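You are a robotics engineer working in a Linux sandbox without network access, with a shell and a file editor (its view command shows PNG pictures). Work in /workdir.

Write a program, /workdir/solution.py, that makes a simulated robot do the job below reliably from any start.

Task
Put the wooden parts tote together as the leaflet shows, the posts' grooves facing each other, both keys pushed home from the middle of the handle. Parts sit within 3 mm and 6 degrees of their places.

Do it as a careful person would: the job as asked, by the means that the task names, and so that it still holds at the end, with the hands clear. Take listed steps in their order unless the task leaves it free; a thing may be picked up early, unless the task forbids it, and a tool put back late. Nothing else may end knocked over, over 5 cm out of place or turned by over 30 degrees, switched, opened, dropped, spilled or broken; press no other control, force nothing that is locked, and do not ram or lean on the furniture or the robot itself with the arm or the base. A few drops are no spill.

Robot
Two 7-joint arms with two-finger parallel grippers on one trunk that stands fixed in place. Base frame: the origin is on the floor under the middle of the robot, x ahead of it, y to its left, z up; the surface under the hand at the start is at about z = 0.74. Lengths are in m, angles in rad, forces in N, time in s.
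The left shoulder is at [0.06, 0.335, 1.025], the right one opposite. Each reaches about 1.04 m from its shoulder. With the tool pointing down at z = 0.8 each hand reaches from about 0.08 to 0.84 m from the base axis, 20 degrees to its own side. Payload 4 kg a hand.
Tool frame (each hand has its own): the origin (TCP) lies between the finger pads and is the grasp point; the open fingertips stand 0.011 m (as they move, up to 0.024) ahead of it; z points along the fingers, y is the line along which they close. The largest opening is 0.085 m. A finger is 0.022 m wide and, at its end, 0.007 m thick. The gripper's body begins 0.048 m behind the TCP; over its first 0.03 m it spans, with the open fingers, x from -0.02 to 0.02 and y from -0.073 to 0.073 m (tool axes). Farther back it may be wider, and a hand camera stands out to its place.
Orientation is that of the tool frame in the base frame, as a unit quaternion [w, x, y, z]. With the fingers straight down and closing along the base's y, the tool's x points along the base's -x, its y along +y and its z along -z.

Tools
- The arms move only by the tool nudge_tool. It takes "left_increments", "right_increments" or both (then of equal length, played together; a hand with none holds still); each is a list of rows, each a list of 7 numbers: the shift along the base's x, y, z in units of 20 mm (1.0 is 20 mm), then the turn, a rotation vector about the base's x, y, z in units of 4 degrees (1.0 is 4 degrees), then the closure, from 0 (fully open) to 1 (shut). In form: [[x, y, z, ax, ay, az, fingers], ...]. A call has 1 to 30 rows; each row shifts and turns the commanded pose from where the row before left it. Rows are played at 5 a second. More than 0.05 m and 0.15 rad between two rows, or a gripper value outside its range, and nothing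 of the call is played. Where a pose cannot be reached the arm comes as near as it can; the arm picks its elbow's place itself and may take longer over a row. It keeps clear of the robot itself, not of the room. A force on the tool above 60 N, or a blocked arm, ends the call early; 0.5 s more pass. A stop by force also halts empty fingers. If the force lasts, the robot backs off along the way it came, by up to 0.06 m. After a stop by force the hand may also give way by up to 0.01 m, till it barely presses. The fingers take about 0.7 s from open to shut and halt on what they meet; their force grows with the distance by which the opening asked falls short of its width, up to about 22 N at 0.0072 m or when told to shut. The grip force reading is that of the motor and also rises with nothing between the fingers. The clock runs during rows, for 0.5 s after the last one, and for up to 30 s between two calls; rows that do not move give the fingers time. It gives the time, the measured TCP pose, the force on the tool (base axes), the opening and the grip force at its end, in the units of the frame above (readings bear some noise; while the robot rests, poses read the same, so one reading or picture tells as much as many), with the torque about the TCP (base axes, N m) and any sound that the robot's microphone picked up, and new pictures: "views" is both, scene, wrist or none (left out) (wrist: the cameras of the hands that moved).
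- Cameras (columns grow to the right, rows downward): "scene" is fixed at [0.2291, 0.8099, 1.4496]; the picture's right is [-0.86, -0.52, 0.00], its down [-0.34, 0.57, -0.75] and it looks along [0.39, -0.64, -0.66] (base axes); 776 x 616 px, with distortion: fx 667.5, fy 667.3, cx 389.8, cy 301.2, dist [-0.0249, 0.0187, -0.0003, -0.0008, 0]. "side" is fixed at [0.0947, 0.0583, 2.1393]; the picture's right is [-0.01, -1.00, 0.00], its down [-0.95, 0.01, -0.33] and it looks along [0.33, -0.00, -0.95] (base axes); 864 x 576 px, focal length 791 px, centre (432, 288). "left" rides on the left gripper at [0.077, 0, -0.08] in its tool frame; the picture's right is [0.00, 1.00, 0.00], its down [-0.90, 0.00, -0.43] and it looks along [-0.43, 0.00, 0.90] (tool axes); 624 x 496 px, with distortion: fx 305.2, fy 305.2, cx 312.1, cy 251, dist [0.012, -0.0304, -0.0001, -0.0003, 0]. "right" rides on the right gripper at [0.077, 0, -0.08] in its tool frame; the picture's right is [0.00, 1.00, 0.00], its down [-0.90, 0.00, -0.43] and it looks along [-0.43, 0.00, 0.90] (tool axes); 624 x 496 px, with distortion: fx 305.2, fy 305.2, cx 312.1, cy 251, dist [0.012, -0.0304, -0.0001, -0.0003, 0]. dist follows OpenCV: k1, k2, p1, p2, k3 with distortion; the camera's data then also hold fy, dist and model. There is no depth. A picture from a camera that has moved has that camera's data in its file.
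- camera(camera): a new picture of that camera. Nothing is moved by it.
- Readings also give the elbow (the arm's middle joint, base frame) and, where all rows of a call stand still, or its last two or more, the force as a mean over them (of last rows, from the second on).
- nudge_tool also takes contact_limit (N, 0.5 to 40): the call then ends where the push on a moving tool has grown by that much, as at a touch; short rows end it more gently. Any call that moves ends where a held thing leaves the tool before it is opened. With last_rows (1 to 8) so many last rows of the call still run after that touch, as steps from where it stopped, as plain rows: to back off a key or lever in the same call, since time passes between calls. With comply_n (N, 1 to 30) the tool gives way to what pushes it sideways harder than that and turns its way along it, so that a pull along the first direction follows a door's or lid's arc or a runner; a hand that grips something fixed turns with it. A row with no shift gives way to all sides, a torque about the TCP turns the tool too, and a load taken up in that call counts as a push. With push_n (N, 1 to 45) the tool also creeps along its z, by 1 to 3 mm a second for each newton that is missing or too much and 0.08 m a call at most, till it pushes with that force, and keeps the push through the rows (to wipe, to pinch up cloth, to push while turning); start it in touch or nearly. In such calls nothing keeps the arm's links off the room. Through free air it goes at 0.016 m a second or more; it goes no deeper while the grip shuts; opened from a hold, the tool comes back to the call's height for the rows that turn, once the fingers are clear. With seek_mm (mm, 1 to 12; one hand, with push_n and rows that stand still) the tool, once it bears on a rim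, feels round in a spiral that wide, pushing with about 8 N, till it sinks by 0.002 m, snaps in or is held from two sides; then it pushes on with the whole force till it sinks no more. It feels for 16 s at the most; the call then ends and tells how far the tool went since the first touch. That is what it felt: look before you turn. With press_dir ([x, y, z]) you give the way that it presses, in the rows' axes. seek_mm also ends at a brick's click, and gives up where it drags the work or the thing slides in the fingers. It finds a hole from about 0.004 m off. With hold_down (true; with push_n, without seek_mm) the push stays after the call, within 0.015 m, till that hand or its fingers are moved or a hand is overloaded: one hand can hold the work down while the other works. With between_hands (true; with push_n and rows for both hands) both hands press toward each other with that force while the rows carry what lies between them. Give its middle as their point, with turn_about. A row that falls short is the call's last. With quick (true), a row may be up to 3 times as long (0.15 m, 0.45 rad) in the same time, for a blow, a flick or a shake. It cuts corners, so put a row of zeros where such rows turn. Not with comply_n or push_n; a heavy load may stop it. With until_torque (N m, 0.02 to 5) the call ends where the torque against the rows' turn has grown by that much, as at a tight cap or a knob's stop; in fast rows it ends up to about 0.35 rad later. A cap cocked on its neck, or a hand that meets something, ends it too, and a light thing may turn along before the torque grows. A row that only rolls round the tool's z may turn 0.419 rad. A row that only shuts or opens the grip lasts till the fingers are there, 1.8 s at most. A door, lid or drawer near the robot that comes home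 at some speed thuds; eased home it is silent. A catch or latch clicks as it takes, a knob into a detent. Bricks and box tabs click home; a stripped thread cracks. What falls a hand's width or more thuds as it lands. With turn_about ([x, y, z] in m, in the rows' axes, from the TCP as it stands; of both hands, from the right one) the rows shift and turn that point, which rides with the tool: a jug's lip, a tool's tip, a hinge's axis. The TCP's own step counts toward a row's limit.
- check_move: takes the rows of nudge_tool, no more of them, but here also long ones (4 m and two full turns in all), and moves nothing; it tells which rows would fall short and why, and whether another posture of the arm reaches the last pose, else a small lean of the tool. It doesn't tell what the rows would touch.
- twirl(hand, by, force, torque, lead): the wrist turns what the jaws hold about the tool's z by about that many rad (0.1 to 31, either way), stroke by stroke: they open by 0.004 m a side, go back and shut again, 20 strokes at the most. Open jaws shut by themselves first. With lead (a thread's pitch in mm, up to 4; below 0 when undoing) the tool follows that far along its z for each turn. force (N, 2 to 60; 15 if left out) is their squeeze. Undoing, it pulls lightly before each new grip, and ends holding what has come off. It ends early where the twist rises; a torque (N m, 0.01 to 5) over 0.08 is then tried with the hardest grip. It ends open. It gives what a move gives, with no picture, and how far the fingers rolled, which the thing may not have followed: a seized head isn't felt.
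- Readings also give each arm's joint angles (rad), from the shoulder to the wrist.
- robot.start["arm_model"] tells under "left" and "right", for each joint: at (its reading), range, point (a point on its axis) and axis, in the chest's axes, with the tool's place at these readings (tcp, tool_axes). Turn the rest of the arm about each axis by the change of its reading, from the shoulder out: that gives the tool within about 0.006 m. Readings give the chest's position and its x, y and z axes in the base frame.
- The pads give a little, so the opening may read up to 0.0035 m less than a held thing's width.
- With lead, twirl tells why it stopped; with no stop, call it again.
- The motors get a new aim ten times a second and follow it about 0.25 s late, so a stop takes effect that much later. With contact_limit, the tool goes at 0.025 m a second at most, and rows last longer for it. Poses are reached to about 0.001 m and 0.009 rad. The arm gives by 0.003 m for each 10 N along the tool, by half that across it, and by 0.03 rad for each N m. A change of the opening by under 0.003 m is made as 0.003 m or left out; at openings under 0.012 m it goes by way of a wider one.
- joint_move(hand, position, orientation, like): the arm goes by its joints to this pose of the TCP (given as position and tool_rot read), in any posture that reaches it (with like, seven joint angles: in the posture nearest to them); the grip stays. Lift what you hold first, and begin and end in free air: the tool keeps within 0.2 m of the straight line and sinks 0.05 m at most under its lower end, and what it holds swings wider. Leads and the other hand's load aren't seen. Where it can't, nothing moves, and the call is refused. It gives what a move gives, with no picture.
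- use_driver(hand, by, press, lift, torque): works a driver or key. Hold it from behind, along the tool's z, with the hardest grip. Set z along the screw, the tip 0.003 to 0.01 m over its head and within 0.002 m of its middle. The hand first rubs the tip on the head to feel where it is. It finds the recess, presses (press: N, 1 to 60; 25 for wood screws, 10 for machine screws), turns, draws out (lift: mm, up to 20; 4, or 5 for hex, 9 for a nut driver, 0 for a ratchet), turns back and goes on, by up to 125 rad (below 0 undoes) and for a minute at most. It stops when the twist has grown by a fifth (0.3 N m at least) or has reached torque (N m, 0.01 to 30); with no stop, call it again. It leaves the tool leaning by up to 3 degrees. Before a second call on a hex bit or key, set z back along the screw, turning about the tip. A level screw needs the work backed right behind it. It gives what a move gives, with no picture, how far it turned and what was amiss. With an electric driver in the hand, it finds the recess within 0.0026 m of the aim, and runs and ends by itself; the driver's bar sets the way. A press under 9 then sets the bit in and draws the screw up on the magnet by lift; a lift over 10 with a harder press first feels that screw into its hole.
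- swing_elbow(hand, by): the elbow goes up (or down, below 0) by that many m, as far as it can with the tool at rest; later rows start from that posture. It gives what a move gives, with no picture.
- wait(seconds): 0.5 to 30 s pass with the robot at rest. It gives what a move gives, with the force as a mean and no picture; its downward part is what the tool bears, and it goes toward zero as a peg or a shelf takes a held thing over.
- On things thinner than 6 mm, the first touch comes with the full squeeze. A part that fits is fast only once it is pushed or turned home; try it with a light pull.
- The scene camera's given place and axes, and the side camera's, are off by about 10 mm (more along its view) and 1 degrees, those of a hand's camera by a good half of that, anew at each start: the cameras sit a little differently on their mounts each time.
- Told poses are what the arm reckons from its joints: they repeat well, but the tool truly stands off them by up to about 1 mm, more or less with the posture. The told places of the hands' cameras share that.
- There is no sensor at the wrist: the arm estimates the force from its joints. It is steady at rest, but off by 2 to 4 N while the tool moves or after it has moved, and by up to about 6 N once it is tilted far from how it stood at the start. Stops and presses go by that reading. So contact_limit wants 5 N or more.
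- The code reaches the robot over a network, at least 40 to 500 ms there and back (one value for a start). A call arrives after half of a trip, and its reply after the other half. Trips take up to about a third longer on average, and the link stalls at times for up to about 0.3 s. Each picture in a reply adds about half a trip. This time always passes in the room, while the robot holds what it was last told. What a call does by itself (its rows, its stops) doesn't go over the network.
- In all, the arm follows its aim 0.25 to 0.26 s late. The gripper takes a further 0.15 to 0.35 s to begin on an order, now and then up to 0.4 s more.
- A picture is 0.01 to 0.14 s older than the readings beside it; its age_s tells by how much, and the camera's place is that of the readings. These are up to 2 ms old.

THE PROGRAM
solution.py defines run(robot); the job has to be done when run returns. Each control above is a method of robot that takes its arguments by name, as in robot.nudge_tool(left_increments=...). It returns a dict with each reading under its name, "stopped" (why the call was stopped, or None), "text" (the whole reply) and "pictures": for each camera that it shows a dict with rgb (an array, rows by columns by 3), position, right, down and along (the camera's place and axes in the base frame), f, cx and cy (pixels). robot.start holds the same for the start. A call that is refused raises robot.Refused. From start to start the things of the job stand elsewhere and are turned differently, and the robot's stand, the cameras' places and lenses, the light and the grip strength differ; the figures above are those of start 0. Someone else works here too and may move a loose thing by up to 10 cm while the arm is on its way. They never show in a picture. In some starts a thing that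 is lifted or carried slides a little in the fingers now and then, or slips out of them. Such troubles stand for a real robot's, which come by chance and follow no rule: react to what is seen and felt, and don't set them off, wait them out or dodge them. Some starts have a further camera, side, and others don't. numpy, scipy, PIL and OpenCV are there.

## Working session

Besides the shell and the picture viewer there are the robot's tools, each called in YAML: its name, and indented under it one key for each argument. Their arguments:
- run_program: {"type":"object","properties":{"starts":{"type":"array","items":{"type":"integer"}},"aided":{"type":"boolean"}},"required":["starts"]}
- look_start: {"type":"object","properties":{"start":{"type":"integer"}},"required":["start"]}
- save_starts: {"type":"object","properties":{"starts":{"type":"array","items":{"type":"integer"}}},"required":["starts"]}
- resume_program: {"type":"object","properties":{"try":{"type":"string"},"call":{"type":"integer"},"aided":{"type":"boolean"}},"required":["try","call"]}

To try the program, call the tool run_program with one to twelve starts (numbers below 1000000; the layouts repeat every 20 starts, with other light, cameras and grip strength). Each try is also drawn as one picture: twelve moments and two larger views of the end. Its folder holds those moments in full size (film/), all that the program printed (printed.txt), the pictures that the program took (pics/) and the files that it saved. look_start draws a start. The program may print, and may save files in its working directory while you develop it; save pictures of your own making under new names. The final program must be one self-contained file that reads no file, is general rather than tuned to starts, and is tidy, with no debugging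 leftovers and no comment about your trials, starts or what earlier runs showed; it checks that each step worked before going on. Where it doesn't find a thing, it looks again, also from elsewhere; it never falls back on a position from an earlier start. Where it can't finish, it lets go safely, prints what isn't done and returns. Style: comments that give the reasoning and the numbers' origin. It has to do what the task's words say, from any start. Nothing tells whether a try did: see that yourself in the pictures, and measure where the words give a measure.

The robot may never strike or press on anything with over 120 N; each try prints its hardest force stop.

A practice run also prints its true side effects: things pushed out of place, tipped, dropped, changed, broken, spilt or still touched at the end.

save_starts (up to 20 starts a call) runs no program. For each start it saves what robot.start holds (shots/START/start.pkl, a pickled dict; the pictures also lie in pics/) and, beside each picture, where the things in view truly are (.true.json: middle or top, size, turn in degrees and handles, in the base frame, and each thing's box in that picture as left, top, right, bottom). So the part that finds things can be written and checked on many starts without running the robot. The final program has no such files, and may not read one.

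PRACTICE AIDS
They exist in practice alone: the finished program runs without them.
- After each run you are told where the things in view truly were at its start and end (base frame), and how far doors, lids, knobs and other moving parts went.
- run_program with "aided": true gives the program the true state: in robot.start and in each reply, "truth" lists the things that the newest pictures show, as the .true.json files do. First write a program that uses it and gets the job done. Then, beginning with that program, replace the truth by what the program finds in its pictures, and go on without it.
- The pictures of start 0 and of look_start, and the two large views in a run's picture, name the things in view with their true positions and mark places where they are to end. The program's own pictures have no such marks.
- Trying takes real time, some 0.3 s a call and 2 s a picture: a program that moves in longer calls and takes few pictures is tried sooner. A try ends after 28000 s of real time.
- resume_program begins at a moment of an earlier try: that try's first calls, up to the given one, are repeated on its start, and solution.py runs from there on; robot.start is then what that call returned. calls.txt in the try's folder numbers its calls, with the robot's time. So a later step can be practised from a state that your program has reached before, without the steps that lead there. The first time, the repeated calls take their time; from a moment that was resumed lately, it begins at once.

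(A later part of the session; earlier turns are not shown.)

```bash
cd /workdir && cat src/10_kit.py
```

```text
# ---------------------------------------------------------------- the kit
# All sizes are measured on the kit.  A part's origin is the middle of its underside and its
# length runs along y.  The kit's origin is on the mat, under the middle of the tote's base,
# with x away from the robot.

PALE, WALNUT, BLUE, MAT, UNKNOWN = range(5)
TABLE_Z = 740
BOARD = 14            # the thickness of the board that the kit is laid out on
FLOOR = 18            # the top of the base
CORNER = (60, 105)    # the posts' places on the base
POST_TOP = 94         # a post's shoulder; its dowel stands 13 mm higher
SIGNS = (1, -1)


def base_shape():
    sockets = [rectangle(i * CORNER[0], j * CORNER[1], 22.5, 22.5) for i in SIGNS for j in SIGNS]
    groove = rectangle(0, 0, 6.6, 184.7)
    outline = rectangle(0, 0, 164, 254)
    edges = join(prism([outline], 0, FLOOR), prism(sockets, 4, FLOOR), prism([groove], 11.5, FLOOR)).edges
    solid = join(prism([outline, groove] + sockets, 0, FLOOR), prism([outline], 0, 4), prism([groove], 0, 11.5))
    return solid.with_edges(edges)


def post_shape():
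    """The grooves face +x and +y."""
    s, g, d = 10.9, 3.65, 4.6
    outline = [(-s, -s), (s, -s), (s, -g), (d, -g), (d, g), (s, g), (s, s), (g, s), (g, d), (-g, d), (-g, s), (-s, s)]
    return join(prism([outline], 0, POST_TOP), prism([circle(0, 0, 8)], POST_TOP, 107).with_edges())


def long_divider_shape():
    slots = [(y + u, z) for y in (51, 0, -51)
             for u, z in ((4.8, 65.9), (3.5, 63.2), (3.5, 35.5), (-3.5, 35.5), (-3.5, 63.2), (-4.8, 65.9))]
    end = [(92, 0), (92, 6.5), (101.4, 6.5), (101.4, 65.9)]
    return sheet([end + slots + [(-u, v) for u, v in end[::-1]]], 5.8)


def rail_shape():
    bar = box(0, 0, 21.8, 236, 0, 8.9)
    rims = [prism([circle(0, j * CORNER[1], 9.1, 12)], 0, 8.9).edges[1::3] for j in SIGNS]
    return bar.with_edges(np.concatenate([bar.edges] + rims))


def key_shape():
    """The shank points along +y, flush with the underside; the origin is under the head's face."""
    return join(box(0, -6.3, 15.7, 12.6, 0, 15.8), box(0, 12.6, 7.6, 25.2, 0, 7.6))


Kind = namedtuple('Kind', 'name shape colour')
BASE = Kind('base', base_shape(), PALE)
POST = Kind('post', post_shape(), WALNUT)
LONG = Kind('long divider', long_divider_shape(), PALE)
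END = Kind('end panel', sheet([mirrored([(54.4, 0), (54.4, 78.8), (45.1, 78.8), (19, 138), (10.9, 138),
                                         (10.9, 166.9), (9.5, 169.9)]), rectangle(0, 154.5, 9.4, 10.2)], 5.8), PALE)
SIDE = Kind('side panel', sheet([rectangle(0, 39.4, 198.8, 78.8)], 5.8), BLUE)
SHORT = Kind('short divider', sheet([mirrored([(3.6, 31), (3.6, 2.7), (4.9, 0), (56.3, 0), (56.3, 59.5)])], 5.8), PALE)
RAIL = Kind('top rail', rail_shape(), WALNUT)
HANDLE = Kind('handle', prism([rectangle(0, 0, 36, 264)] + [rectangle(0, j * CORNER[1], 23, 7.1) for j in SIGNS], 0, 12), PALE)
KEY = Kind('key', key_shape(), WALNUT)

# Where the board's racks hold the parts: x, y and z, and for a panel how far from its middle
# the two pairs of blocks stand that keep it upright.
RACKED = [(POST, -130, -190 - 60 * i, 0, None) for i in range(4)] + [
    (LONG, 100, 285, 0, 70), (END, 100, -205, 0, 35), (END, 100, -345, 0, 35),
    (SIDE, 45, 285, 0, 70), (SIDE, -10, 285, 0, 70),
    (SHORT, 35, -205, 0, 35), (SHORT, 35, -345, 0, 35), (SHORT, -30, -205, 0, 35),
    (RAIL, -80, 285, 8, None), (RAIL, -140, 285, 8, None), (HANDLE, -155, 0, 8, None)]


def fixture_shape():
    """All the pale wood that is fixed to the board: stops, bearers, blocks and the posts' rack."""
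    stops = [box(i * 88, j * 76.2, 9.7, 39.7, 0, 7.8) for i in SIGNS for j in SIGNS]
    stops += [box(0, j * 133, 39.7, 9.7, 0, 7.8) for j in SIGNS]
    bearers = [box(x, y + j * 70, length, 7.7, 0, 7.8)
               for x, y, length in ((-155, 0, 49.7), (-110, 285, 99.5)) for j in SIGNS]
    blocks = [box(x + i * 8.5, y + j * spread, 10, 15.5, 0, 13.6)
              for _, x, y, _, spread in RACKED if spread for i in SIGNS for j in SIGNS]
    holes = [rectangle(x, y, 24, 24) for kind, x, y, _, _ in RACKED if kind is POST]
    return join(*stops, *bearers, *blocks, prism([rectangle(-130, -280, 40, 220)] + holes, 0, 10))


FIXTURES = Kind('fixtures', fixture_shape(), PALE)
# The mat's own rim is too close to the board's for its edges to be told apart.
GREEN_MAT = Kind('mat', box(-23.6, 0, 343, 814, -BOARD, 0).with_edges(), MAT)
RIM = Kind('board', box(-23.6, 0, 349, 820, -BOARD, -0.5).with_edges(), PALE)

# What the arms keep out of besides the kit: the table, the wall beyond the board's right end,
# and the cloth in the corner between them.
ROOM = join(box(300, 0, 1200, 2400, -200, -BOARD), box(0, -770, 2000, 200, -200, 1200), box(330, -540, 230, 240, -BOARD, 40))
SURROUNDINGS = Kind('room', ROOM.with_edges(), UNKNOWN)
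# The leaflet is a card of 422 x 304 mm that leans back at 61 degrees on an easel.  The origin is its foot's middle.
WEDGE = prism([[(0, 0), (210, 0), (147.4, 265.9)]], -211, 211).at(turn(X, 90))
EASEL = Kind('easel', WEDGE.with_edges(), UNKNOWN)
CARD = Kind('leaflet', WEDGE.with_edges(WEDGE.edges[[2, 6, 7, 8]]), UNKNOWN)


class Thing:
    """A part or a piece of the board.  Its pose is the product of a chain of links."""

    def __init__(self, kind, *links):
        self.kind, self.links = kind, links
        self.seat = None
        self.grooves = np.zeros(4)      # of a post: what the views so far say of each side
        self.portraits = []             # of the easel: views that show the leaflet's print

    @property
    def pose(self):
        return chained(self.links)

    @property
    def solid(self):
        return self.kind.shape.at(self.pose)

    @property
    def own(self):
        """The link that moves this thing alone."""
        return [link for link in self.links if link.play.any()][-1]


# ---------------------------------------------------------------- the hands' shape

WIDEST = 85.2
PAD_LENGTH, PAD_WIDTH = 37.5, 22
# The camera's nominal place in the tool's frame; its z looks ahead, x is the picture's right.
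CAMERA = frame((77, 0, -80), np.array([-0.903, 0, -0.431]), np.array([-0.431, 0, 0.903]))


def fingertip(gap):
    """How far the tips stand ahead of the TCP: they swing on 57 mm links, from 11 to 24 mm."""
    return np.sqrt(57.15 ** 2 - (gap / 2 - 5) ** 2) - 32.9


@functools.cache
def hand_shape(gap):
    """The gripper, its camera and the wrist's end, in the tool's frame, for an opening in whole mm."""
    g, tip = gap / 2, fingertip(gap)
    knuckle = np.array([58, -66]) + np.array([8, -22]) * gap / WIDEST
    pad = [(g, tip), (g + 7.5, tip), (g + 9, tip - 22), (g + 14, tip - PAD_LENGTH), (g, tip - PAD_LENGTH)]
    follower = [(g + 1, tip - PAD_LENGTH), (g + 14, tip - 34), (g + 31, tip - 44), (g + 31, tip - 54), (g + 1, tip - 51)]
    inner = [(g + 1, tip - 44), (g + 14, tip - 50), (21, -96), (6, -90)]
    outer = [(g + 22, tip - 52), (g + 32, tip - 46), knuckle + (6, 3), knuckle + (4, -8), (30, -104), (30, -88), knuckle - (9, 0)]
    finger = join(sheet([pad], PAD_WIDTH), sheet([follower], 28), sheet([inner], 39), sheet([[tuple(p) for p in outer]], 16))
    return join(finger, finger.at(turn(Z, 180)), box(0, 0, 40, 44, -84, -52), prism([circle(0, 0, 80)], -142, -82),
                box(65, 0, 62, 30, -122, -82), box(-42, 0, 24, 26, -120, -82),
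                prism([circle(0, 0, 94)], -230, -142), box(55, 0, 70, 94, -185, -140)).with_edges()
```

```bash
cd /workdir && cat src/20_vision.py
```

```text
# ---------------------------------------------------------------- seeing
# A colour is judged by its tint, (log R/G, log B/G), which shade hardly changes.  These are
# the kit's tints under a neutral light, in the order PALE, WALNUT, BLUE, MAT, UNKNOWN.

TINTS = np.array([[0.09, -0.21], [0.26, -0.26], [-0.49, 0.27], [-0.32, -0.09], [0, 0]])
MARK_ERROR = 0.6      # px; neighbouring marks err alike, so each counts as no better than this


def tint_of(rgb):
    logs = np.log(rgb + 10.)
    return logs[..., ::2] - logs[..., 1:2]


def sample(image, pixels, how=cv2.INTER_LINEAR):
    """The image's values at an n x m array of pixels."""
    return cv2.remap(image, np.float32(pixels), None, how, borderMode=cv2.BORDER_REPLICATE)


def cast(shape, rays):
    """Where rays (x, y, 1) from the origin first meet a shape: depth, block (-1: none), normal."""
    z = shape.corners[..., 2]
    flat = shape.corners[..., :2] / np.maximum(z, 1)[..., None]
    straddles = (z.min(1) < 1)[:, None]
    low, high = np.where(straddles, -9, flat.min(1)), np.where(straddles, 9, flat.max(1))
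    near = np.tile(z.max(1) > 1, (len(rays), 1))
    for k in range(2):
        near &= (rays[:, k, None] > low[:, k]) & (rays[:, k, None] < high[:, k])
    i, j = np.nonzero(near)
    faces = shape.faces[j]
    rate = np.einsum('nfk,nk->nf', faces[..., :3], rays[i]) + 1e-12
    crossing = -faces[..., 3] / rate
    entries = np.where(rate < 0, crossing, 0)
    enter = entries.max(1)
    hits = np.flatnonzero((enter > 0) & (enter < np.where(rate > 0, crossing, np.inf).min(1)))
    hits = hits[np.argsort(enter[hits])]
    met, first = np.unique(i[hits], return_index=True)
    hits = hits[first]
    depth, block, normal = np.full(len(rays), 1e6), np.full(len(rays), -1), np.zeros((len(rays), 3))
    depth[met], block[met], normal[met] = enter[hits], j[hits], faces[hits, entries[hits].argmax(1), :3]
    return depth, block, normal


class View:
    """A picture, the chain of links that places its camera, and the hands' shapes at that moment."""

    def __init__(self, picture, hands, *links):
        self.picture, self.hands, self.links = picture, hands, links
        self.size = np.array(picture['rgb'].shape[1::-1])
        self.focal = np.array([picture['f'], picture.get('fy', picture['f'])])
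        self.centre = np.array([picture['cx'], picture['cy']])
        self.lens = np.array(picture.get('dist', np.zeros(5)), float)

    @property
    def pose(self):
        return chained(self.links)

    def rgb(self):
        return cv2.GaussianBlur(np.float32(self.picture['rgb']), (0, 0), 0.6)

    def colours(self):
        """Which of the kit's colours each pixel has.  The mat serves to take out the light's cast."""
        rgb = cv2.GaussianBlur(self.rgb, (0, 0), 0.6)
        tint = tint_of(rgb)
        on_mat = norm(tint - TINTS[MAT], axis=2) < 0.12
        if on_mat.mean() > 0.02:
            tint -= np.median(tint[on_mat], axis=0) - TINTS[MAT]
        red, blue = tint[..., 0], tint[..., 1]
        # Pale wood turns yellow-brown in the shade, but never as red as walnut.
        walnut = (red > 0.1) & (red < 0.5) & (red + 0.5 * blue > 0.06) & (blue > -0.45)
        pale = (red > 0) & (blue < -0.11) | (rgb[..., 0] > 245)
        return np.select([(red < -0.2) & (blue > 0.12), (red < -0.14) & (blue < 0.04), walnut, pale],
                         [BLUE, MAT, WALNUT, PALE], UNKNOWN)

    def project(self, points):
        """Pixels of points in the camera's frame.  The lens model only holds inside the
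        picture, so it is cut off at the corners' radius."""
        x, y = np.moveaxis(points[..., :2] / np.maximum(points[..., 2:], 1), -1, 0)
        k1, k2, p1, p2, k3 = self.lens
        r = np.minimum(x * x + y * y, 2)
        gain = 1 + r * (k1 + r * (k2 + r * k3))
        return np.stack([x * gain + 2 * p1 * x * y + p2 * (r + 2 * x * x),
                         y * gain + 2 * p2 * x * y + p1 * (r + 2 * y * y)], -1) * self.focal + self.centre

    def rays(self, pixels):
        rays = np.c_[(pixels - self.centre) / self.focal, np.ones(len(pixels))]
        for _ in range(4):
            rays[:, :2] += (pixels - self.project(rays)) / self.focal
        return rays

    def on_plane(self, pixels, z):
        """Where the pixels' rays meet a level plane."""
        rays = self.rays(pixels) @ self.pose[:3, :3].T
        return self.pose[:3, 3] + rays * ((z - self.pose[2, 3]) / np.minimum(rays[:, 2:], -1e-3))

    def shows(self, pixels, margin=4):
        return ((pixels > margin) & (pixels < self.size - 1 - margin)).all(-1)

    def scene(self, things):
        """All solids in the camera's frame, and each block's owner: a thing's number, the next
        number for the hands, and, in a last entry that stands for no block, -1."""
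        shapes = [thing.solid for thing in things] + [self.hands]
        owners = np.repeat(np.arange(len(shapes)), [len(shape.faces) for shape in shapes])
        return join(*shapes).at(inv(self.pose)), np.r_[owners, -1]


def leverage(links, points, pull, columns):
    """How far points that ride on a chain move along `pull` per unit of each free link's slack."""
    slopes, pivot = np.zeros((len(points), 6 * len(columns))), SAME
    for link in links:
        pivot = pivot @ link.pose
        if link in columns:
            slopes[:, columns[link]] = np.c_[pull @ pivot[:3, :3], np.cross(points - pivot[:3, 3], pull) @ pivot[:3, :3]]
    return slopes


def unknowns(links):
    """For the links that have play: their columns in the equations, and how firmly each unknown is held."""
    links = [link for link in dict.fromkeys(links) if link.play.any()]
    columns = {link: slice(6 * k, 6 * k + 6) for k, link in enumerate(links)}
    return columns, np.concatenate([np.maximum(link.play, 1e-6) ** -2 for link in links])


class Marks:
    """Points, about 5 px apart, along those edges of the things (or of one of them) that a view should show."""

    def __init__(self, view, things, only=None):
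        self.view, self.things = view, things
        scene, owners = view.scene(things)
        edge_owner = np.repeat(np.arange(len(things)), [len(thing.kind.shape.edges) for thing in things])
        start, span = scene.edges[:, 0], scene.edges[:, 1] - scene.edges[:, 0]
        nearest = np.maximum(norm(start + span / 2, axis=1) - norm(span, axis=1) / 3, 60)
        across = norm(np.cross(span, unit(start + span / 2)), axis=1)
        counts = np.clip(across * view.focal[0] / nearest / 5, 1, 80).astype(int)
        if only:
            counts[edge_owner != things.index(only)] = 0
        edge = np.repeat(np.arange(len(counts)), counts)
        share = (np.arange(len(edge)) - np.repeat(np.cumsum(counts) - counts, counts) + 0.5) / counts[edge]
        points = start[edge] + span[edge] * share[:, None]
        keep = np.flatnonzero((points[:, 2] > 20) & view.shows(view.project(points)))
        keep = keep[cast(scene, points[keep] / points[keep, 2:])[0] > points[keep, 2] - 0.3]
        edge, share = edge[keep], share[keep]
        self.owner = edge_owner[edge]
        ends = np.concatenate([thing.kind.shape.edges for thing in things])[edge]
        self.local = ends[:, 0] + (ends[:, 1] - ends[:, 0]) * share[:, None]
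        self.direction = unit(ends[:, 1] - ends[:, 0])
        self.locate()

        # What lies to either side says how plain the edge will be, and which way its tint changes.
        colours = np.array([thing.kind.colour for thing in things] + [UNKNOWN, UNKNOWN])
        (depth0, block0, face0), (depth1, block1, face1) = (
            cast(scene, view.rays(self.pixels + 0.7 * side * self.normals)) for side in (-1, 1))
        colour0, colour1 = colours[owners[block0]], colours[owners[block1]]
        self.step = unit(TINTS[colour1] - TINTS[colour0]) * ((colour0 != UNKNOWN) & (colour1 != UNKNOWN))[:, None]
        self.weight = np.select([colour0 != colour1, (face0 * face1).sum(1) < 0.9, abs(depth0 - depth1) > 4],
                                [1, 0.6, 0.3], 0)

        # Edges less than 3 px apart run together in the picture; only the plainest is to be trusted.
        i, j = cKDTree(self.pixels).query_pairs(5, output_type='ndarray').T
        gap = abs(((self.pixels[i] - self.pixels[j]) * self.normals[i]).sum(1))
        rivals = (abs((self.normals[i] * self.normals[j]).sum(1)) > 0.9) & (gap > 0.4) & (gap < 3)
        i, j = np.r_[i[rivals], j[rivals]], np.r_[j[rivals], i[rivals]]
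        self.weight[i[self.weight[j] >= self.weight[i]]] *= 0.15

    def locate(self):
        """Brings the marks' points (in the camera's frame), pixels and normals up to date."""
        to_camera = inv(self.view.pose)
        poses = np.array([to_camera @ thing.pose for thing in self.things])[self.owner]
        self.points = np.einsum('nij,nj->ni', poses[:, :3, :3], self.local) + poses[:, :3, 3]
        self.pixels = self.view.project(self.points)
        ahead = self.view.project(self.points + 0.1 * np.einsum('nij,nj->ni', poses[:, :3, :3], self.direction))
        self.normals = unit(ahead - self.pixels)[:, ::-1] * (-1, 1)

    def slopes(self, columns):
        """How many pixels each mark moves along its normal per unit of each unknown."""
        eye = self.view.pose
        pull = np.stack([((self.view.project(self.points + 0.01 * axis) - self.pixels) * self.normals).sum(1)
                         for axis in (X, Y, Z)], 1)
        pull, points = 100 * pull @ eye[:3, :3].T, carry(eye, self.points)
        slopes = -leverage(self.view.links, points, pull, columns)
        for k in np.unique(self.owner):
            rows = self.owner == k
            slopes[rows] += leverage(self.things[k].links, points[rows], pull[rows], columns)
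        return slopes

    def profiles(self, reach):
        """Along each mark's normal, every half pixel: the offset, the picture's slope, and its
        contrast where the slope has a peak.  A tint that changes the wrong way (a shadow, say) counts less."""
        steps = np.arange(-reach - 2, reach + 2.01, 0.5)
        spots = self.pixels[:, None] + steps[:, None] * self.normals[:, None]
        aside = 1.5 * self.normals[:, None, ::-1] * (-1, 1)
        rgb = sum(sample(self.view.rgb, spots + s * aside, cv2.INTER_CUBIC) for s in (-1, 0, 1)).clip(0) / 3
        slope = norm(rgb[:, 4:-2] - rgb[:, 2:-4], axis=2)
        contrast = slope / (rgb[:, 3:-3].mean(2) + 40)
        tints = tint_of(rgb)
        agrees = ((tints[:, 6:] - tints[:, :-6]) * self.step[:, None]).sum(2)
        contrast *= np.where(self.step.any(1)[:, None], np.clip(0.3 + agrees / 0.1, 0.15, 1), 1)
        contrast[:, 1:-1] *= (slope[:, 1:-1] >= slope[:, :-2]) & (slope[:, 1:-1] > slope[:, 2:])
        contrast[:, [0, -1]] = 0
        return steps[3:-3], slope, contrast

    def measure(self, reach):
        """For each mark, how far along its normal the picture's edge lies, and how plain it is."""
        steps, slope, contrast = self.profiles(reach)
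        rows = np.arange(len(slope))
        best = (np.sqrt(contrast) * np.exp(-(steps / reach) ** 2))[:, 1:-1].argmax(1) + 1
        before, at, after = (slope[rows, best + k] for k in (-1, 0, 1))
        offset = steps[best] + 0.25 * np.clip((before - after) / np.minimum(before - 2 * at + after, -1e-6), -1, 1)
        return offset, plainness(contrast[rows, best])

    def found(self):
        """For each mark, how surely the picture has an edge within a pixel of it."""
        self.locate()
        offset, plain = self.measure(1.5)
        return np.minimum(2 * plain, 1) * (abs(offset) < 1)


def plainness(contrast):
    """From 0 to 1.  The cameras' grain alone gives contrasts of up to about 0.03."""
    return np.clip((contrast - 0.03) / 0.1, 0, 1)


def marks_in(views, things, only=None):
    return [marks for marks in (Marks(view, things, only) for view in views) if len(marks.owner)]


Support = namedtuple('Support', 'found expected')


def support(all_marks, things):
    """For each thing, the weight of its marks that have an edge under them, and that of all."""
    tally = np.zeros((len(things), 2))
    for marks in all_marks:
        np.add.at(tally, marks.owner, np.c_[marks.found() * marks.weight, marks.weight])
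    return {thing: Support(*row) for thing, row in zip(things, tally)}


def borne_out(views, things, thing):
    """The share of a thing's edges that the views show.  A long part that has slid lengthwise still has
    most of its edges in place, so those across its length must show too."""
    marks = marks_in(views, things, thing)
    if not marks:
        return 0
    found, weight, across = map(np.concatenate, zip(*((m.found(), m.weight, abs(m.direction[:, 1]) < 0.5) for m in marks)))
    #DEV log('   borne out', round(found @ weight), round(weight.sum()), 'across', round(found @ (weight * across)), round(weight @ across), level=2)
    return min(found @ weight / (weight.sum() + 1), (found @ (weight * across) + 3) / (0.8 * weight @ across + 3))


def fit(views, things, reaches=(4, 3, 2, 1.5), only=None, links=None):
    """Sets the links' slack so that the things' edges fall on the pictures', looking for each within a
    shrinking reach (px).  All links with play take part, unless one thing or some links are named.
    Returns the support."""
    #DEV record_fit(views, things, reaches, only)
    columns, firmness = unknowns(links or ([only.own] if only else [link for item in (*views, *things) for link in item.links]))
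    for k, reach in enumerate(reaches):
        if k % 2 == 0:
            all_marks = marks_in(views, things, only)
        if not all_marks:
            break
        rows = []
        for marks in all_marks:
            marks.locate()
            rows.append((*marks.measure(reach), marks.weight, marks.slopes(columns)))
        offset, plain, weight, slopes = map(np.concatenate, zip(*rows))
        slack = np.concatenate([link.slack for link in columns])
        change = np.zeros(len(slack))
        for _ in range(4):
            trust = plain * weight / MARK_ERROR ** 2 / (1 + ((offset - slopes @ change) / (reach / 3)) ** 2)
            change = np.linalg.solve(slopes.T @ (slopes * trust[:, None]) + np.diag(firmness),
                                     slopes.T @ (trust * offset) - firmness * slack)
        for link, own in columns.items():
            link.slack = link.slack + change[own]
    return support(all_marks, things)


def vote(views, things, thing, moves):
    """Which of many moves of a thing's own link (rows of six numbers) lays the most of its marks on
    edges.  This reaches much farther than a fit.  Returns the move and its gain over staying."""
    reach = 45
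    columns, _ = unknowns([thing.own])
    moves = np.r_[np.zeros((1, 6)), moves]
    score = np.zeros(len(moves))
    for marks in marks_in(views, things, thing):
        steps, _, contrast = marks.profiles(reach)
        merit = np.float32(plainness(contrast) * marks.weight[:, None])
        merit = cv2.GaussianBlur(cv2.dilate(merit, np.ones((1, 5))), (5, 1), 1)
        spot = np.rint(np.float32(2 * marks.slopes(columns)) @ np.float32(moves.T)).astype(int) + len(steps) // 2
        score += np.take_along_axis(merit, spot.clip(0, len(steps) - 1), 1).sum(0)
    return moves[score.argmax()], score.max() - score[0]


@functools.cache
def bare_mat():
    """The board from above, 4 mm to a pixel and the kit's origin in the middle: 1 where the mat is bare."""
    image = np.zeros((256, 256), np.float32)
    covers = [FIXTURES.shape, BASE.shape] + [kind.shape.at(shift(x, y, z)) for kind, x, y, z, _ in RACKED]
    for shape, value in [(GREEN_MAT.shape, 1)] + [(shape, 0) for shape in covers]:
        for corners in shape.corners:
            cv2.fillConvexPoly(image, cv2.convexHull(np.int32(np.rint(corners[:, :2] / 4 + 127.5))), value)
    return cv2.GaussianBlur(image, (0, 0), 1.2)


def find_board(view, yaws):
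    """The kit's pose by one view, and the area of green (mm2) that bears it out.  Whatever is green
    lies on the mat's own plane, so the green pixels are laid on that plane and the bare mat
    is slid over them."""
    z, corner, size = TABLE_Z + BOARD, np.array([-350, -1100]), (460, 550)
    ground = np.stack(np.meshgrid(*(4. * np.arange(n) for n in size), [z]), -1)[:, :, 0] + (*corner, 0)
    points = carry(inv(view.pose), ground)
    pixels = view.project(points)
    green = sample(np.float32(view.colours == MAT), pixels) * (view.shows(pixels) & (points[..., 2] > 0))
    best = 0, SAME
    for yaw in yaws:
        pattern = cv2.warpAffine(bare_mat(), cv2.getRotationMatrix2D((127.5, 127.5), -yaw, 1), (256, 256))
        _, area, _, place = cv2.minMaxLoc(cv2.matchTemplate(np.float32(green), pattern, cv2.TM_CCORR))
        if 16 * area > best[0]:
            best = 16 * area, shift(*(corner + 4 * (np.array(place) + 127.5)), z) @ turn(Z, yaw)
    return best[::-1]
```

```bash
cd /workdir && cat src/25_loose.py src/30_arm.py
```

```text
def groove_signs(view, things, post):
    """For a post's sides +x, +y, -x and -y: how much the view speaks for a groove (above 0) or against.
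    A groove shows as a dark stripe down the side's middle, and as a notch in the shoulder."""
    spots = np.array([(10.9, 0, z) for z in range(6, 92, 5)] + [(8.2, y, POST_TOP) for y in (-1, -0.3, 0.3, 1)])
    normals = np.where(spots[:, 2:] < POST_TOP, X, Z)
    scene, signs = view.scene(things)[0], np.zeros(4)
    for side in range(4):
        pose = inv(view.pose) @ post.pose @ turn(Z, 90 * side)
        points = carry(pose, spots[:, None] + np.outer((0, 7.3, -7.3), Y))
        pixels = view.project(points)
        depth = cast(scene, (points / points[..., 2:]).reshape(-1, 3))[0].reshape(-1, 3)
        usable = (((depth > points[..., 2] - 1) & view.shows(pixels)).all(1) & (norm(pixels[:, 1] - pixels[:, 2], axis=1) > 9)
                  & ((normals @ pose[:3, :3].T * unit(points[:, 0])).sum(1) < -0.3))
        shade = np.log(sample(view.rgb, pixels).mean(2) + 10)
        # Light that falls off across the side leaves the middle between its flanks; the grain is under 0.1.
        contrast = abs(shade[:, 0] - np.median(shade, axis=1))
        signs[side] = np.clip(contrast / 0.1 - 1, -1, 1)[usable].sum()
    return signs


def read_grooves(views, things, post):
    """Turns a post's model to the quarter that all views of it so far speak for.  Returns whether it had to."""
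    signs = post.grooves + sum(groove_signs(view, things, post) for view in views)
    quarter = np.argmax(signs + np.roll(signs, -1))
    post.grooves = np.roll(signs, -quarter)
    #DEV log('  grooves', post.grooves.round(), quarter, level=2)
    if quarter:
        post.own.home, post.own.slack = post.own.pose @ turn(Z, 90 * quarter), np.zeros(6)
    return bool(quarter)


# ---------------------------------------------------------------- things that lie loose

STRIDE = 2                            # px between the samples of a picture
LOOSE_PLAY = (3, 3, 3, 4, 4, 4)       # how well an outline gives a pose


class Sight:
    """What a view shows beyond the things that are known."""

    def __init__(self, view, things):
        self.view = view
        seen = view.colours[::STRIDE, ::STRIDE]
        rays = view.rays(STRIDE * np.argwhere(np.ones_like(seen))[:, ::-1])
        scene, owners = view.scene(things)
        depth, block, _ = map(np.concatenate, zip(*(cast(scene, some) for some in np.array_split(rays, 16))))
        self.depth, owner = depth.reshape(seen.shape), owners[block].reshape(seen.shape)
        self.behind = carry(view.pose, rays * depth[:, None]).reshape(*seen.shape, 3)
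        known = np.array([thing.kind.colour for thing in things] + [UNKNOWN, UNKNOWN])[owner]
        for k, thing in enumerate(things):
            for portrait in thing.portraits:
                pixels = portrait.project(carry(inv(portrait.pose), self.behind))
                known = np.where((owner == k) & (sample(np.uint8(portrait.colours), pixels, cv2.INTER_NEAREST) == seen), seen, known)
        telling = (owner < len(things)) & (view.rgb[::STRIDE, ::STRIDE].max(2) > 30)
        self.news = np.where(telling & (seen != known), seen, UNKNOWN)
        # For each colour of part: 1 where it shows though nothing known has it, and -1 where the known shows.
        # Walnut that blurs into the mat passes for pale wood, and pale wood in deep shade for walnut.
        self.evidence = np.zeros((3, *seen.shape), np.float32)
        for colour in (PALE, WALNUT, BLUE):
            akin = (seen <= WALNUT) & (colour <= WALNUT)
            layer = np.select([self.news == colour, seen == colour, (seen == known) | (seen == MAT), akin], [1, 0.2, -1, 0.7], 0)
            self.evidence[colour] = cv2.GaussianBlur(np.float32(layer * telling), (0, 0), 0.6)

    def blobs(self, colour):
        """Patches of a colour that nothing known accounts for: the point behind each, and its area in mm2."""
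        mask = cv2.morphologyEx(np.uint8(self.news == colour), cv2.MORPH_OPEN, np.ones((3, 3), np.uint8))
        count, labels = cv2.connectedComponents(mask)
        areas = (self.depth * STRIDE / self.view.focal[0]) ** 2
        return [(np.median(self.behind[labels == k], axis=0), areas[labels == k].sum()) for k in range(1, count)]


@functools.cache
def skin(kind):
    """500 points spread over a part's surface, their normals times the area that each stands for, and their colours."""
    low, high = kind.shape.corners.min((0, 1)), kind.shape.corners.max((0, 1))
    counts = np.ceil((high - low) / 2).astype(int)
    size = (high - low) / counts
    cells = low + size * (np.argwhere(np.ones(counts)) + 0.5)
    inside = np.pad(kind.shape.distance(cells, 1).reshape(counts) <= 0, 1).astype(int)
    points, normals = [], []
    for k, axis in enumerate(np.eye(3)):
        step = np.diff(inside, axis=k)
        points += list(low + size * (np.argwhere(step) - 0.5 + axis / 2))
        normals += list(np.outer(-step[step != 0], axis) * size.prod() / size[k])
    chosen = np.random.default_rng(0).permutation(len(points))[:500]
    share, points = len(points) / len(chosen), np.array(points)[chosen]
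    dowel = (points[:, 2] > POST_TOP + 2) & (kind is POST)
    return points, np.array(normals)[chosen] * share, np.where(dowel, PALE, kind.colour)


def likeness(kind, sights, poses, every=1):
    """For each pose: the area of the part's outline that the sights bear out, less what they deny; and its whole area."""
    points, normals, colours = (values[::every] for values in skin(kind))
    score, whole = np.zeros((2, len(poses)))
    for sight in sights:
        seen = inv(sight.view.pose) @ poses
        spots = points @ seen[:, :3, :3].swapaxes(1, 2) + seen[:, None, :3, 3]
        areas = -every * ((normals @ seen[:, :3, :3].swapaxes(1, 2)) * unit(spots)).sum(2).clip(None, 0)
        pixels = sight.view.project(spots)
        u, v = np.moveaxis(np.rint(pixels.clip(0, sight.view.size - STRIDE) / STRIDE).astype(int), -1, 0)
        areas *= sight.view.shows(pixels) & (spots[..., 2] < sight.depth[v, u] + 2)
        score += (areas * sight.evidence[colours, v, u]).sum(1)
        whole += areas.sum(1)
    return score, whole


def resting_turns():
    """Each of a block's six faces downward, the underside first."""
    return [SAME, turn(X, 90), turn(Y, 90), turn(Y, -90), turn(X, -90), turn(X, 180)]


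def outline_poses(kind, sights, solid, near):
    """Poses at which a part's outline fills a patch near a point, without sinking into the solid.  For each
    face that may lie downward, and for leaning poses, a family of guesses is shaken ever more gently;
    each keeps what improves it, and the worst drop out.  The families' winners come back, the best first."""
    random = np.random.default_rng(0)
    corners = kind.shape.corners.reshape(-1, 3)
    middle, length = (corners.min(0) + corners.max(0)) / 2, np.ptp(corners, axis=0).max()
    probes = skin(kind)[0][:24]
    guesses = [turn(Z, yaw) @ rest for rest in resting_turns() for yaw in range(0, 360, 20)]
    guesses += [twist(np.r_[0, 0, 0, v]) for v in Rotation.random(36, random).as_rotvec()]
    poses = np.array([shift(*near + Z * (1 - carry(guess, corners - middle)[:, 2].min())) @ guess for guess in guesses])
    families, tries = len(poses) // 18, 24
    for k, spread in enumerate(np.geomspace(0.2, 0.008, 24)):
        # At first a guess keeps its face down.
        moves = random.normal(size=(len(poses) * tries, 6)) * spread * (length, length, length / 2, 1, 1, 1)
        moves *= random.random(moves.shape) < (0.9, 0.9, *[0.4 * (k > 3)] * 3, 0.6)
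        moves[::tries] = 0
        shaken = np.repeat(poses, tries, 0)
        shaken[:, :3, :3] = Rotation.from_rotvec(moves[:, 3:]).as_matrix() @ shaken[:, :3, :3]
        shaken[:, :3, 3] += moves[:, :3]
        placed = shaken @ shift(*-middle)
        score, whole = likeness(kind, sights, placed, 4 if k < 10 else 2)
        sunk = -solid.distance((probes @ placed[:, :3, :3].swapaxes(1, 2) + placed[:, None, :3, 3]).reshape(-1, 3), 0)
        score = (score - 0.5 * whole.mean() * sunk.reshape(len(placed), -1).mean(1)).reshape(-1, tries)
        size = len(poses) // families
        best = (np.argsort(-score.max(1).reshape(families, size))[:, :max(2, size - 1 - (size > 8))]
                + size * np.arange(families)[:, None]).ravel()
        poses, scores = shaken[tries * best + score[best].argmax(1)], score[best].max(1)
    return [poses[k] @ shift(*-middle) for k in np.argsort(-scores) if scores[k] > 0.7 * scores.max()]


def locate(kind, views, things, near, anchor):
    """A part of a kind that lies near a point, as a Thing on the anchor link, or None.  Its outline
    gives a few poses; each is fitted to the edges, and judged by outline and edges together."""
    #DEV record_fit(views, things, (kind, near), 'locate')
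    sights = [Sight(view, things) for view in views]
    tried, best = [], (0, None)
    for pose in outline_poses(kind, sights, join(*(thing.solid for thing in things)), near):
        if kind in (SIDE, RAIL, HANDLE) and pose[2, 2] < 0:
            # These are the same either side up.
            pose = pose @ turn(Y, 180, kind.shape.corners.mean((0, 1)))
        if not any(length < 3 and degrees < 8 for length, degrees in (apart(pose, other) for other in tried)):
            tried.append(pose)
            part = Thing(kind, anchor, Link(inv(anchor.pose) @ pose, LOOSE_PLAY))
            fit(views, things + [part], (5, 4), only=part)
            if kind is POST:
                read_grooves(views, things + [part], part)
            found, expected = fit(views, things + [part], (3, 2, 2, 1.5), only=part)[part]
            (score,), (whole,) = likeness(kind, sights, part.pose[None])
            #DEV log('    candidate', (inv(anchor.pose) @ part.pose)[:3, 3].round(1), 'up', part.pose[2, :3].round(2), 'heading', round(angle_about(Z, X, part.pose[:3, 1] * (1, 1, 0))), 'edges', round(found), round(expected), 'outline', round(score), round(whole), level=2)
            if found > 0.55 * expected > 10 and score > 0.35 * whole:
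                best = max(best, (score * found / expected, part), key=lambda entry: entry[0])
    return best[1]


# ---------------------------------------------------------------- the arms

UPPER_ARM, FOREARM, WRIST = 420.8, 314.3, 310     # from the arm model; the last is wrist to TCP
LONGEST = 729                                     # shoulder to wrist, with the elbow still bent by 15 degrees
ARM_PLAY = (0.5, 0.5, 0.5, 0.12, 0.12, 0.12)      # how far the tool truly stands off its reading
GRIP_PLAY = (1, 0.6, 1, 0.4, 1, 0.4)              # the pads fix a part's plane; within it, it is less sure
PAD_MIDDLE = 12                                   # the fingers touch a part around this far behind their tips
PAD_GIVE = 4                                      # the opening may read 3.5 mm less than a held part's width
ROW_MM, ROW_DEGREES = 20, 4                       # the units of nudge_tool's rows
LIMBS = [prism([circle(0, 0, 130)], -60, length + 60) for length in (UPPER_ARM, FOREARM)] + [
    prism([circle(0, 0, 110)], -50, 90)]


def angle_about(axis, a, b):
    return np.degrees(np.arctan2((np.cross(a, b) * axis).sum(-1), (a * b).sum(-1)))


def wrist_angles(tools, forearm):
    """The wrist's bend and the last joint's roll (0: the camera on the side away from the forearm)."""
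    hinge = unit(np.cross(forearm, tools[..., :3, 2]))
    bend = np.degrees(np.arccos(np.clip((unit(forearm) * tools[..., :3, 2]).sum(-1), -1, 1)))
    return hinge, bend, angle_about(tools[..., :3, 2], hinge, -tools[..., :3, 1])


Posture = namedtuple('Posture', 'elbow wrist span twist bend roll')
# The tool's pose in a part's frame, the part's width between the pads, and how much less than the best the hold is liked.
Grasp = namedtuple('Grasp', 'tool width cost')


class Hand:
    """One arm: its readings, its reach, and the calls that move it."""

    def __init__(self, name, cell):
        self.name, self.cell = name, cell
        start = cell.robot.start
        shoulder = np.array(start['arm_model'][name]['point'][1]) @ start['chest axes']
        self.shoulder = 1000 * (shoulder + start['chest position'])
        self.picture = start['pictures'][name]
        self.mount = Link(CAMERA, (6, 6, 6, 0.7, 0.7, 0.7))     # the camera's stated uncertainty
        self.link, self.load, self.width = Link(SAME), None, 0
        self.read(start)
        self.aim, self.closure = self.tool, 0

    def read(self, reply):
        w, x, y, z = reply[self.name + '_tool_rot']
        self.tool = shift(*1000 * np.array(reply[self.name + '_position']))
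        self.tool[:3, :3] = Rotation.from_quat((x, y, z, w)).as_matrix()
        self.elbow = 1000 * np.array(reply[self.name + '_elbow'])
        self.gap = 1000 * reply[self.name + '_finger_gap']
        self.force = np.array(reply[self.name + '_contact_force'])
        # Views keep the link of their moment, so each reading gets a new one.
        slack, self.link = self.link.slack, Link(self.tool, ARM_PLAY)
        self.link.slack = slack
        if self.load:
            self.load.links = (self.link, *self.load.links[1:])

    def reading_for(self, now, then):
        """The tool reading at which something that rides on the tool goes from one pose to another."""
        return then @ inv(now) @ self.tool

    def hold(self, part, grasp):
        """Makes a part ride on the tool.  It can slide and turn about the middle of the pads."""
        pads = shift(z=fingertip(grasp.width) - PAD_MIDDLE)
        part.links = self.link, Link(pads, GRIP_PLAY), Link(inv(grasp.tool @ pads))
        self.load, self.width = part, grasp.width

    @property
    def grasp(self):
        return Grasp(inv(self.load.pose) @ self.link.pose, self.width, 0)

    @property
    def shape(self):
        return hand_shape(round(self.gap)).at(self.link.pose)

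    def body(self, tool=None):
        """The whole arm, as it stands or as it would at a tool pose."""
        tool, elbow = (self.tool, self.elbow) if tool is None else (tool, self.posture(tool).elbow)
        joints = self.shoulder, elbow, carry(tool, -WRIST * Z), tool[:3, 3]
        side = np.cross(joints[2] - joints[0], Z)
        return join(hand_shape(round(self.gap)).at(tool),
                    *(limb.at(frame(a, side, b - a)) for limb, a, b in zip(LIMBS, joints, joints[1:])))

    # ---- reach

    def posture(self, tools):
        """The arm's posture, with the elbow straight up, for one tool pose or an array of them."""
        wrist = tools[..., :3, 3] - WRIST * tools[..., :3, 2]
        span = norm(wrist - self.shoulder, axis=-1, keepdims=True)
        out = (wrist - self.shoulder) / span
        along = (UPPER_ARM ** 2 - FOREARM ** 2 + span ** 2) / (2 * span)
        level = unit(np.cross(Z, out))
        elbow = self.shoulder + along * out + np.sqrt(np.maximum(UPPER_ARM ** 2 - along ** 2, 0)) * np.cross(out, level)
        hinge, bend, roll = wrist_angles(tools, wrist - elbow)
        return Posture(elbow, wrist, span[..., 0], angle_about(unit(wrist - elbow), level, hinge), bend, roll)

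    def strain(self, tools):
        """0 for an easy pose, more toward the limits, and endless beyond them.  The joints end at a bend
        of 117 and a roll of 175 degrees; near a bend of 0 the wrist would have to flip."""
        p = self.posture(tools)
        share = np.stack([(p.span - 680) / (LONGEST - 680), (400 - p.span) / 100, (abs(p.roll) - 120) / 42,
                          (p.bend - 95) / 18, (40 - p.bend) / 20, (abs(p.twist) - 70) / 50], -1).clip(0)
        return np.where(share.max(-1) > 1, np.inf, (share ** 2).sum(-1))

    def leaned(self, tool, longest=LONGEST - 6):
        """The pose itself, or where that is too far, the least tilt of it that brings the wrist in reach."""
        back, home = -tool[:3, 2], self.shoulder - tool[:3, 3]
        allowed = (WRIST ** 2 + home @ home - longest ** 2) / (2 * WRIST * norm(home))
        excess = np.arccos(np.clip(back @ unit(home), -1, 1)) - np.arccos(np.clip(allowed, -1, 1))
        return turn(np.cross(back, home), np.degrees(excess), tool[:3, 3]) @ tool if excess > 0 else tool

    def roll_now(self):
        return wrist_angles(self.tool, carry(self.tool, -WRIST * Z) - self.elbow)[2]

    def can_follow(self, tools, roll):
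        """Whether the arm gets through these poses from the given roll, without winding past its stop.
        It may begin outside the limits, as long as it gets no worse."""
        p = self.posture(np.array(tools))
        rolls = np.unwrap(np.r_[roll, p.roll], period=360)[1:]
        limits = ((p.span, LONGEST), (-p.span, -300), (abs(rolls), 166), (p.bend, 114), (-p.bend, -15), (abs(p.twist), 125))
        return abs(rolls[-1]) < 175 and all(values.max() <= max(limit, values[0] + 3) for values, limit in limits)

    def arm_clearance(self, tools, obstacles):
        """How near the limbs' surfaces come to a shape; they are up to 60 mm thick about their axes."""
        p = self.posture(np.array(tools))
        ends = np.broadcast_to(self.shoulder, p.elbow.shape), p.elbow, p.wrist, p.wrist + 70 * np.array(tools)[:, :3, 2]
        axes = np.concatenate([np.linspace(a, b, 7)[2:] for a, b in zip(ends, ends[1:])]).reshape(-1, 3)
        return obstacles.distance(axes, 100).min() - 60

    # ---- moving

    def play(self, tools, gap=None, **options):
        """Takes the tool through the poses.  Returns why it was stopped, or None."""
        if gap is not None:
            self.closure = float(np.clip(1 - gap / WIDEST, 0, 1))
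        poses = [self.aim]
        for tool in tools:
            poses += line(poses[-1], tool, 36, 8)
        rows = [[*(b[:3, 3] - a[:3, 3]) / ROW_MM, *np.degrees(untwist(b @ inv(a))[3:]) / ROW_DEGREES, self.closure]
                for a, b in zip(poses, poses[1:])]
        stopped = None
        for k in range(0, len(rows), 30):
            stopped = self.cell.call('nudge_tool', **{self.name + '_increments': np.array(rows[k:k + 30]).tolist()}, **options)
            if stopped:
                break
        # The rows go on from the commanded pose, which no reading tells.  The joints stick and slip
        # about it by some 0.3 mm, so it is tracked as a running mean of the readings.
        length, degrees = apart(poses[-1], self.tool)
        lost = stopped or length > 2.5 or degrees > 1 or 'push_n' in options
        self.aim = self.tool if lost else poses[-1] @ twist(0.35 * untwist(inv(poses[-1]) @ self.tool))
        #DEV log('   play', self.name, len(rows), options or '', 'err', (self.tool - poses[-1])[:3, 3].round(1), round(degrees, 2), 'F', self.force, 'gap', round(self.gap, 1), 'swivel', round(self.swivel()), 'roll', round(self.roll_now()), stopped or '', level=2)
        self.cell.check_loads()
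        return stopped

    def move(self, *tools, **options):
        """As play, with a last row at rest, in which the arm catches up."""
        return self.play([*tools, tools[-1]], **options)

    def set_gap(self, gap):
        self.play([self.aim], gap=gap)

    def swivel(self):
        """How far the elbow stands from straight up, in degrees about the line to the wrist."""
        p = self.posture(self.tool)
        out = unit(p.wrist - self.shoulder)
        return angle_about(out, np.cross(out, Z), np.cross(out, self.elbow - self.shoulder))

    def raise_elbow(self):
        """The room's wall is near, and the arm itself doesn't keep clear of it."""
        lift = self.posture(self.tool).elbow[2] - self.elbow[2]
        if abs(self.swivel()) > 22 and lift > 8:
            self.cell.call('swing_elbow', hand=self.name, by=float(lift) / 1000)
            self.aim = self.tool
            #DEV log('   raised elbow', self.name, round(lift), 'swivel', round(self.swivel()), level=2)


def turnings(start, goal):
    """Ways from one orientation to another, each as its angle and a function of the progress: spinning
    about the vertical or about the tool, the short or the long way round."""
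    a, b = Rotation.from_matrix(start[:3, :3]), Rotation.from_matrix(goal[:3, :3])
    about_z = Rotation.from_rotvec
    for upright in (True, False):
        x, y, z, w = (b * a.inv() if upright else a.inv() * b).as_quat(canonical=True)
        short = 2 * np.arctan2(z, w)
        for spin in (short, short - np.copysign(2 * np.pi, short)):
            rest = (about_z(-spin * Z) * b * a.inv() if upright else a.inv() * b * about_z(-spin * Z)).as_rotvec()

            def at(t, upright=upright, spin=spin, rest=rest):
                spun, tilted = about_z(np.outer(t, spin * Z)), Rotation.from_rotvec(np.outer(t, rest))
                return (spun * tilted * a if upright else a * tilted * spun).as_matrix()
            yield np.degrees(np.hypot(spin, norm(rest))), at


def routes(hand, start, goal):
    """Paths to try, the plainest first: up, across while turning, and down; then the same by way of a
    point nearer the shoulder or to either side."""
    top = max(start[2, 3], goal[2, 3])
    middle = (start[:3, 3] + goal[:3, 3]) / 2
    inward = unit((hand.shoulder - middle) * (1, 1, 0))
    detours = [0 * X, 120 * inward, 240 * inward, 140 * np.cross(Z, inward), -140 * np.cross(Z, inward), -120 * inward]
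    longest = max(LONGEST - 12, *hand.posture(np.array([start, goal])).span)
    for detour, rise in itertools.product(detours, (None, 0, 40, 80, 130, 190, 260)):
        a, b = (start, goal) if rise is None else (shift(z=top + rise - pose[2, 3]) @ pose for pose in (start, goal))
        corners = np.array([a[:3, 3], (a[:3, 3] + b[:3, 3]) / 2 + detour, b[:3, 3]])
        for degrees, orientation in turnings(start, goal):
            n = int(max(norm(np.diff(corners, axis=0), axis=1).sum() / 28, degrees / 7)) + 2
            t = np.linspace(0, 1, n)
            across = np.tile(SAME, (n, 1, 1))
            across[:, :3, :3] = orientation(t)
            across[:, :3, 3] = np.transpose([np.interp(t, (0, 0.5, 1), c) for c in corners.T])
            path = [start] + line(start, a)[:-1] + list(across) + line(b, goal)
            yield [hand.leaned(tool, longest) for tool in path]
```

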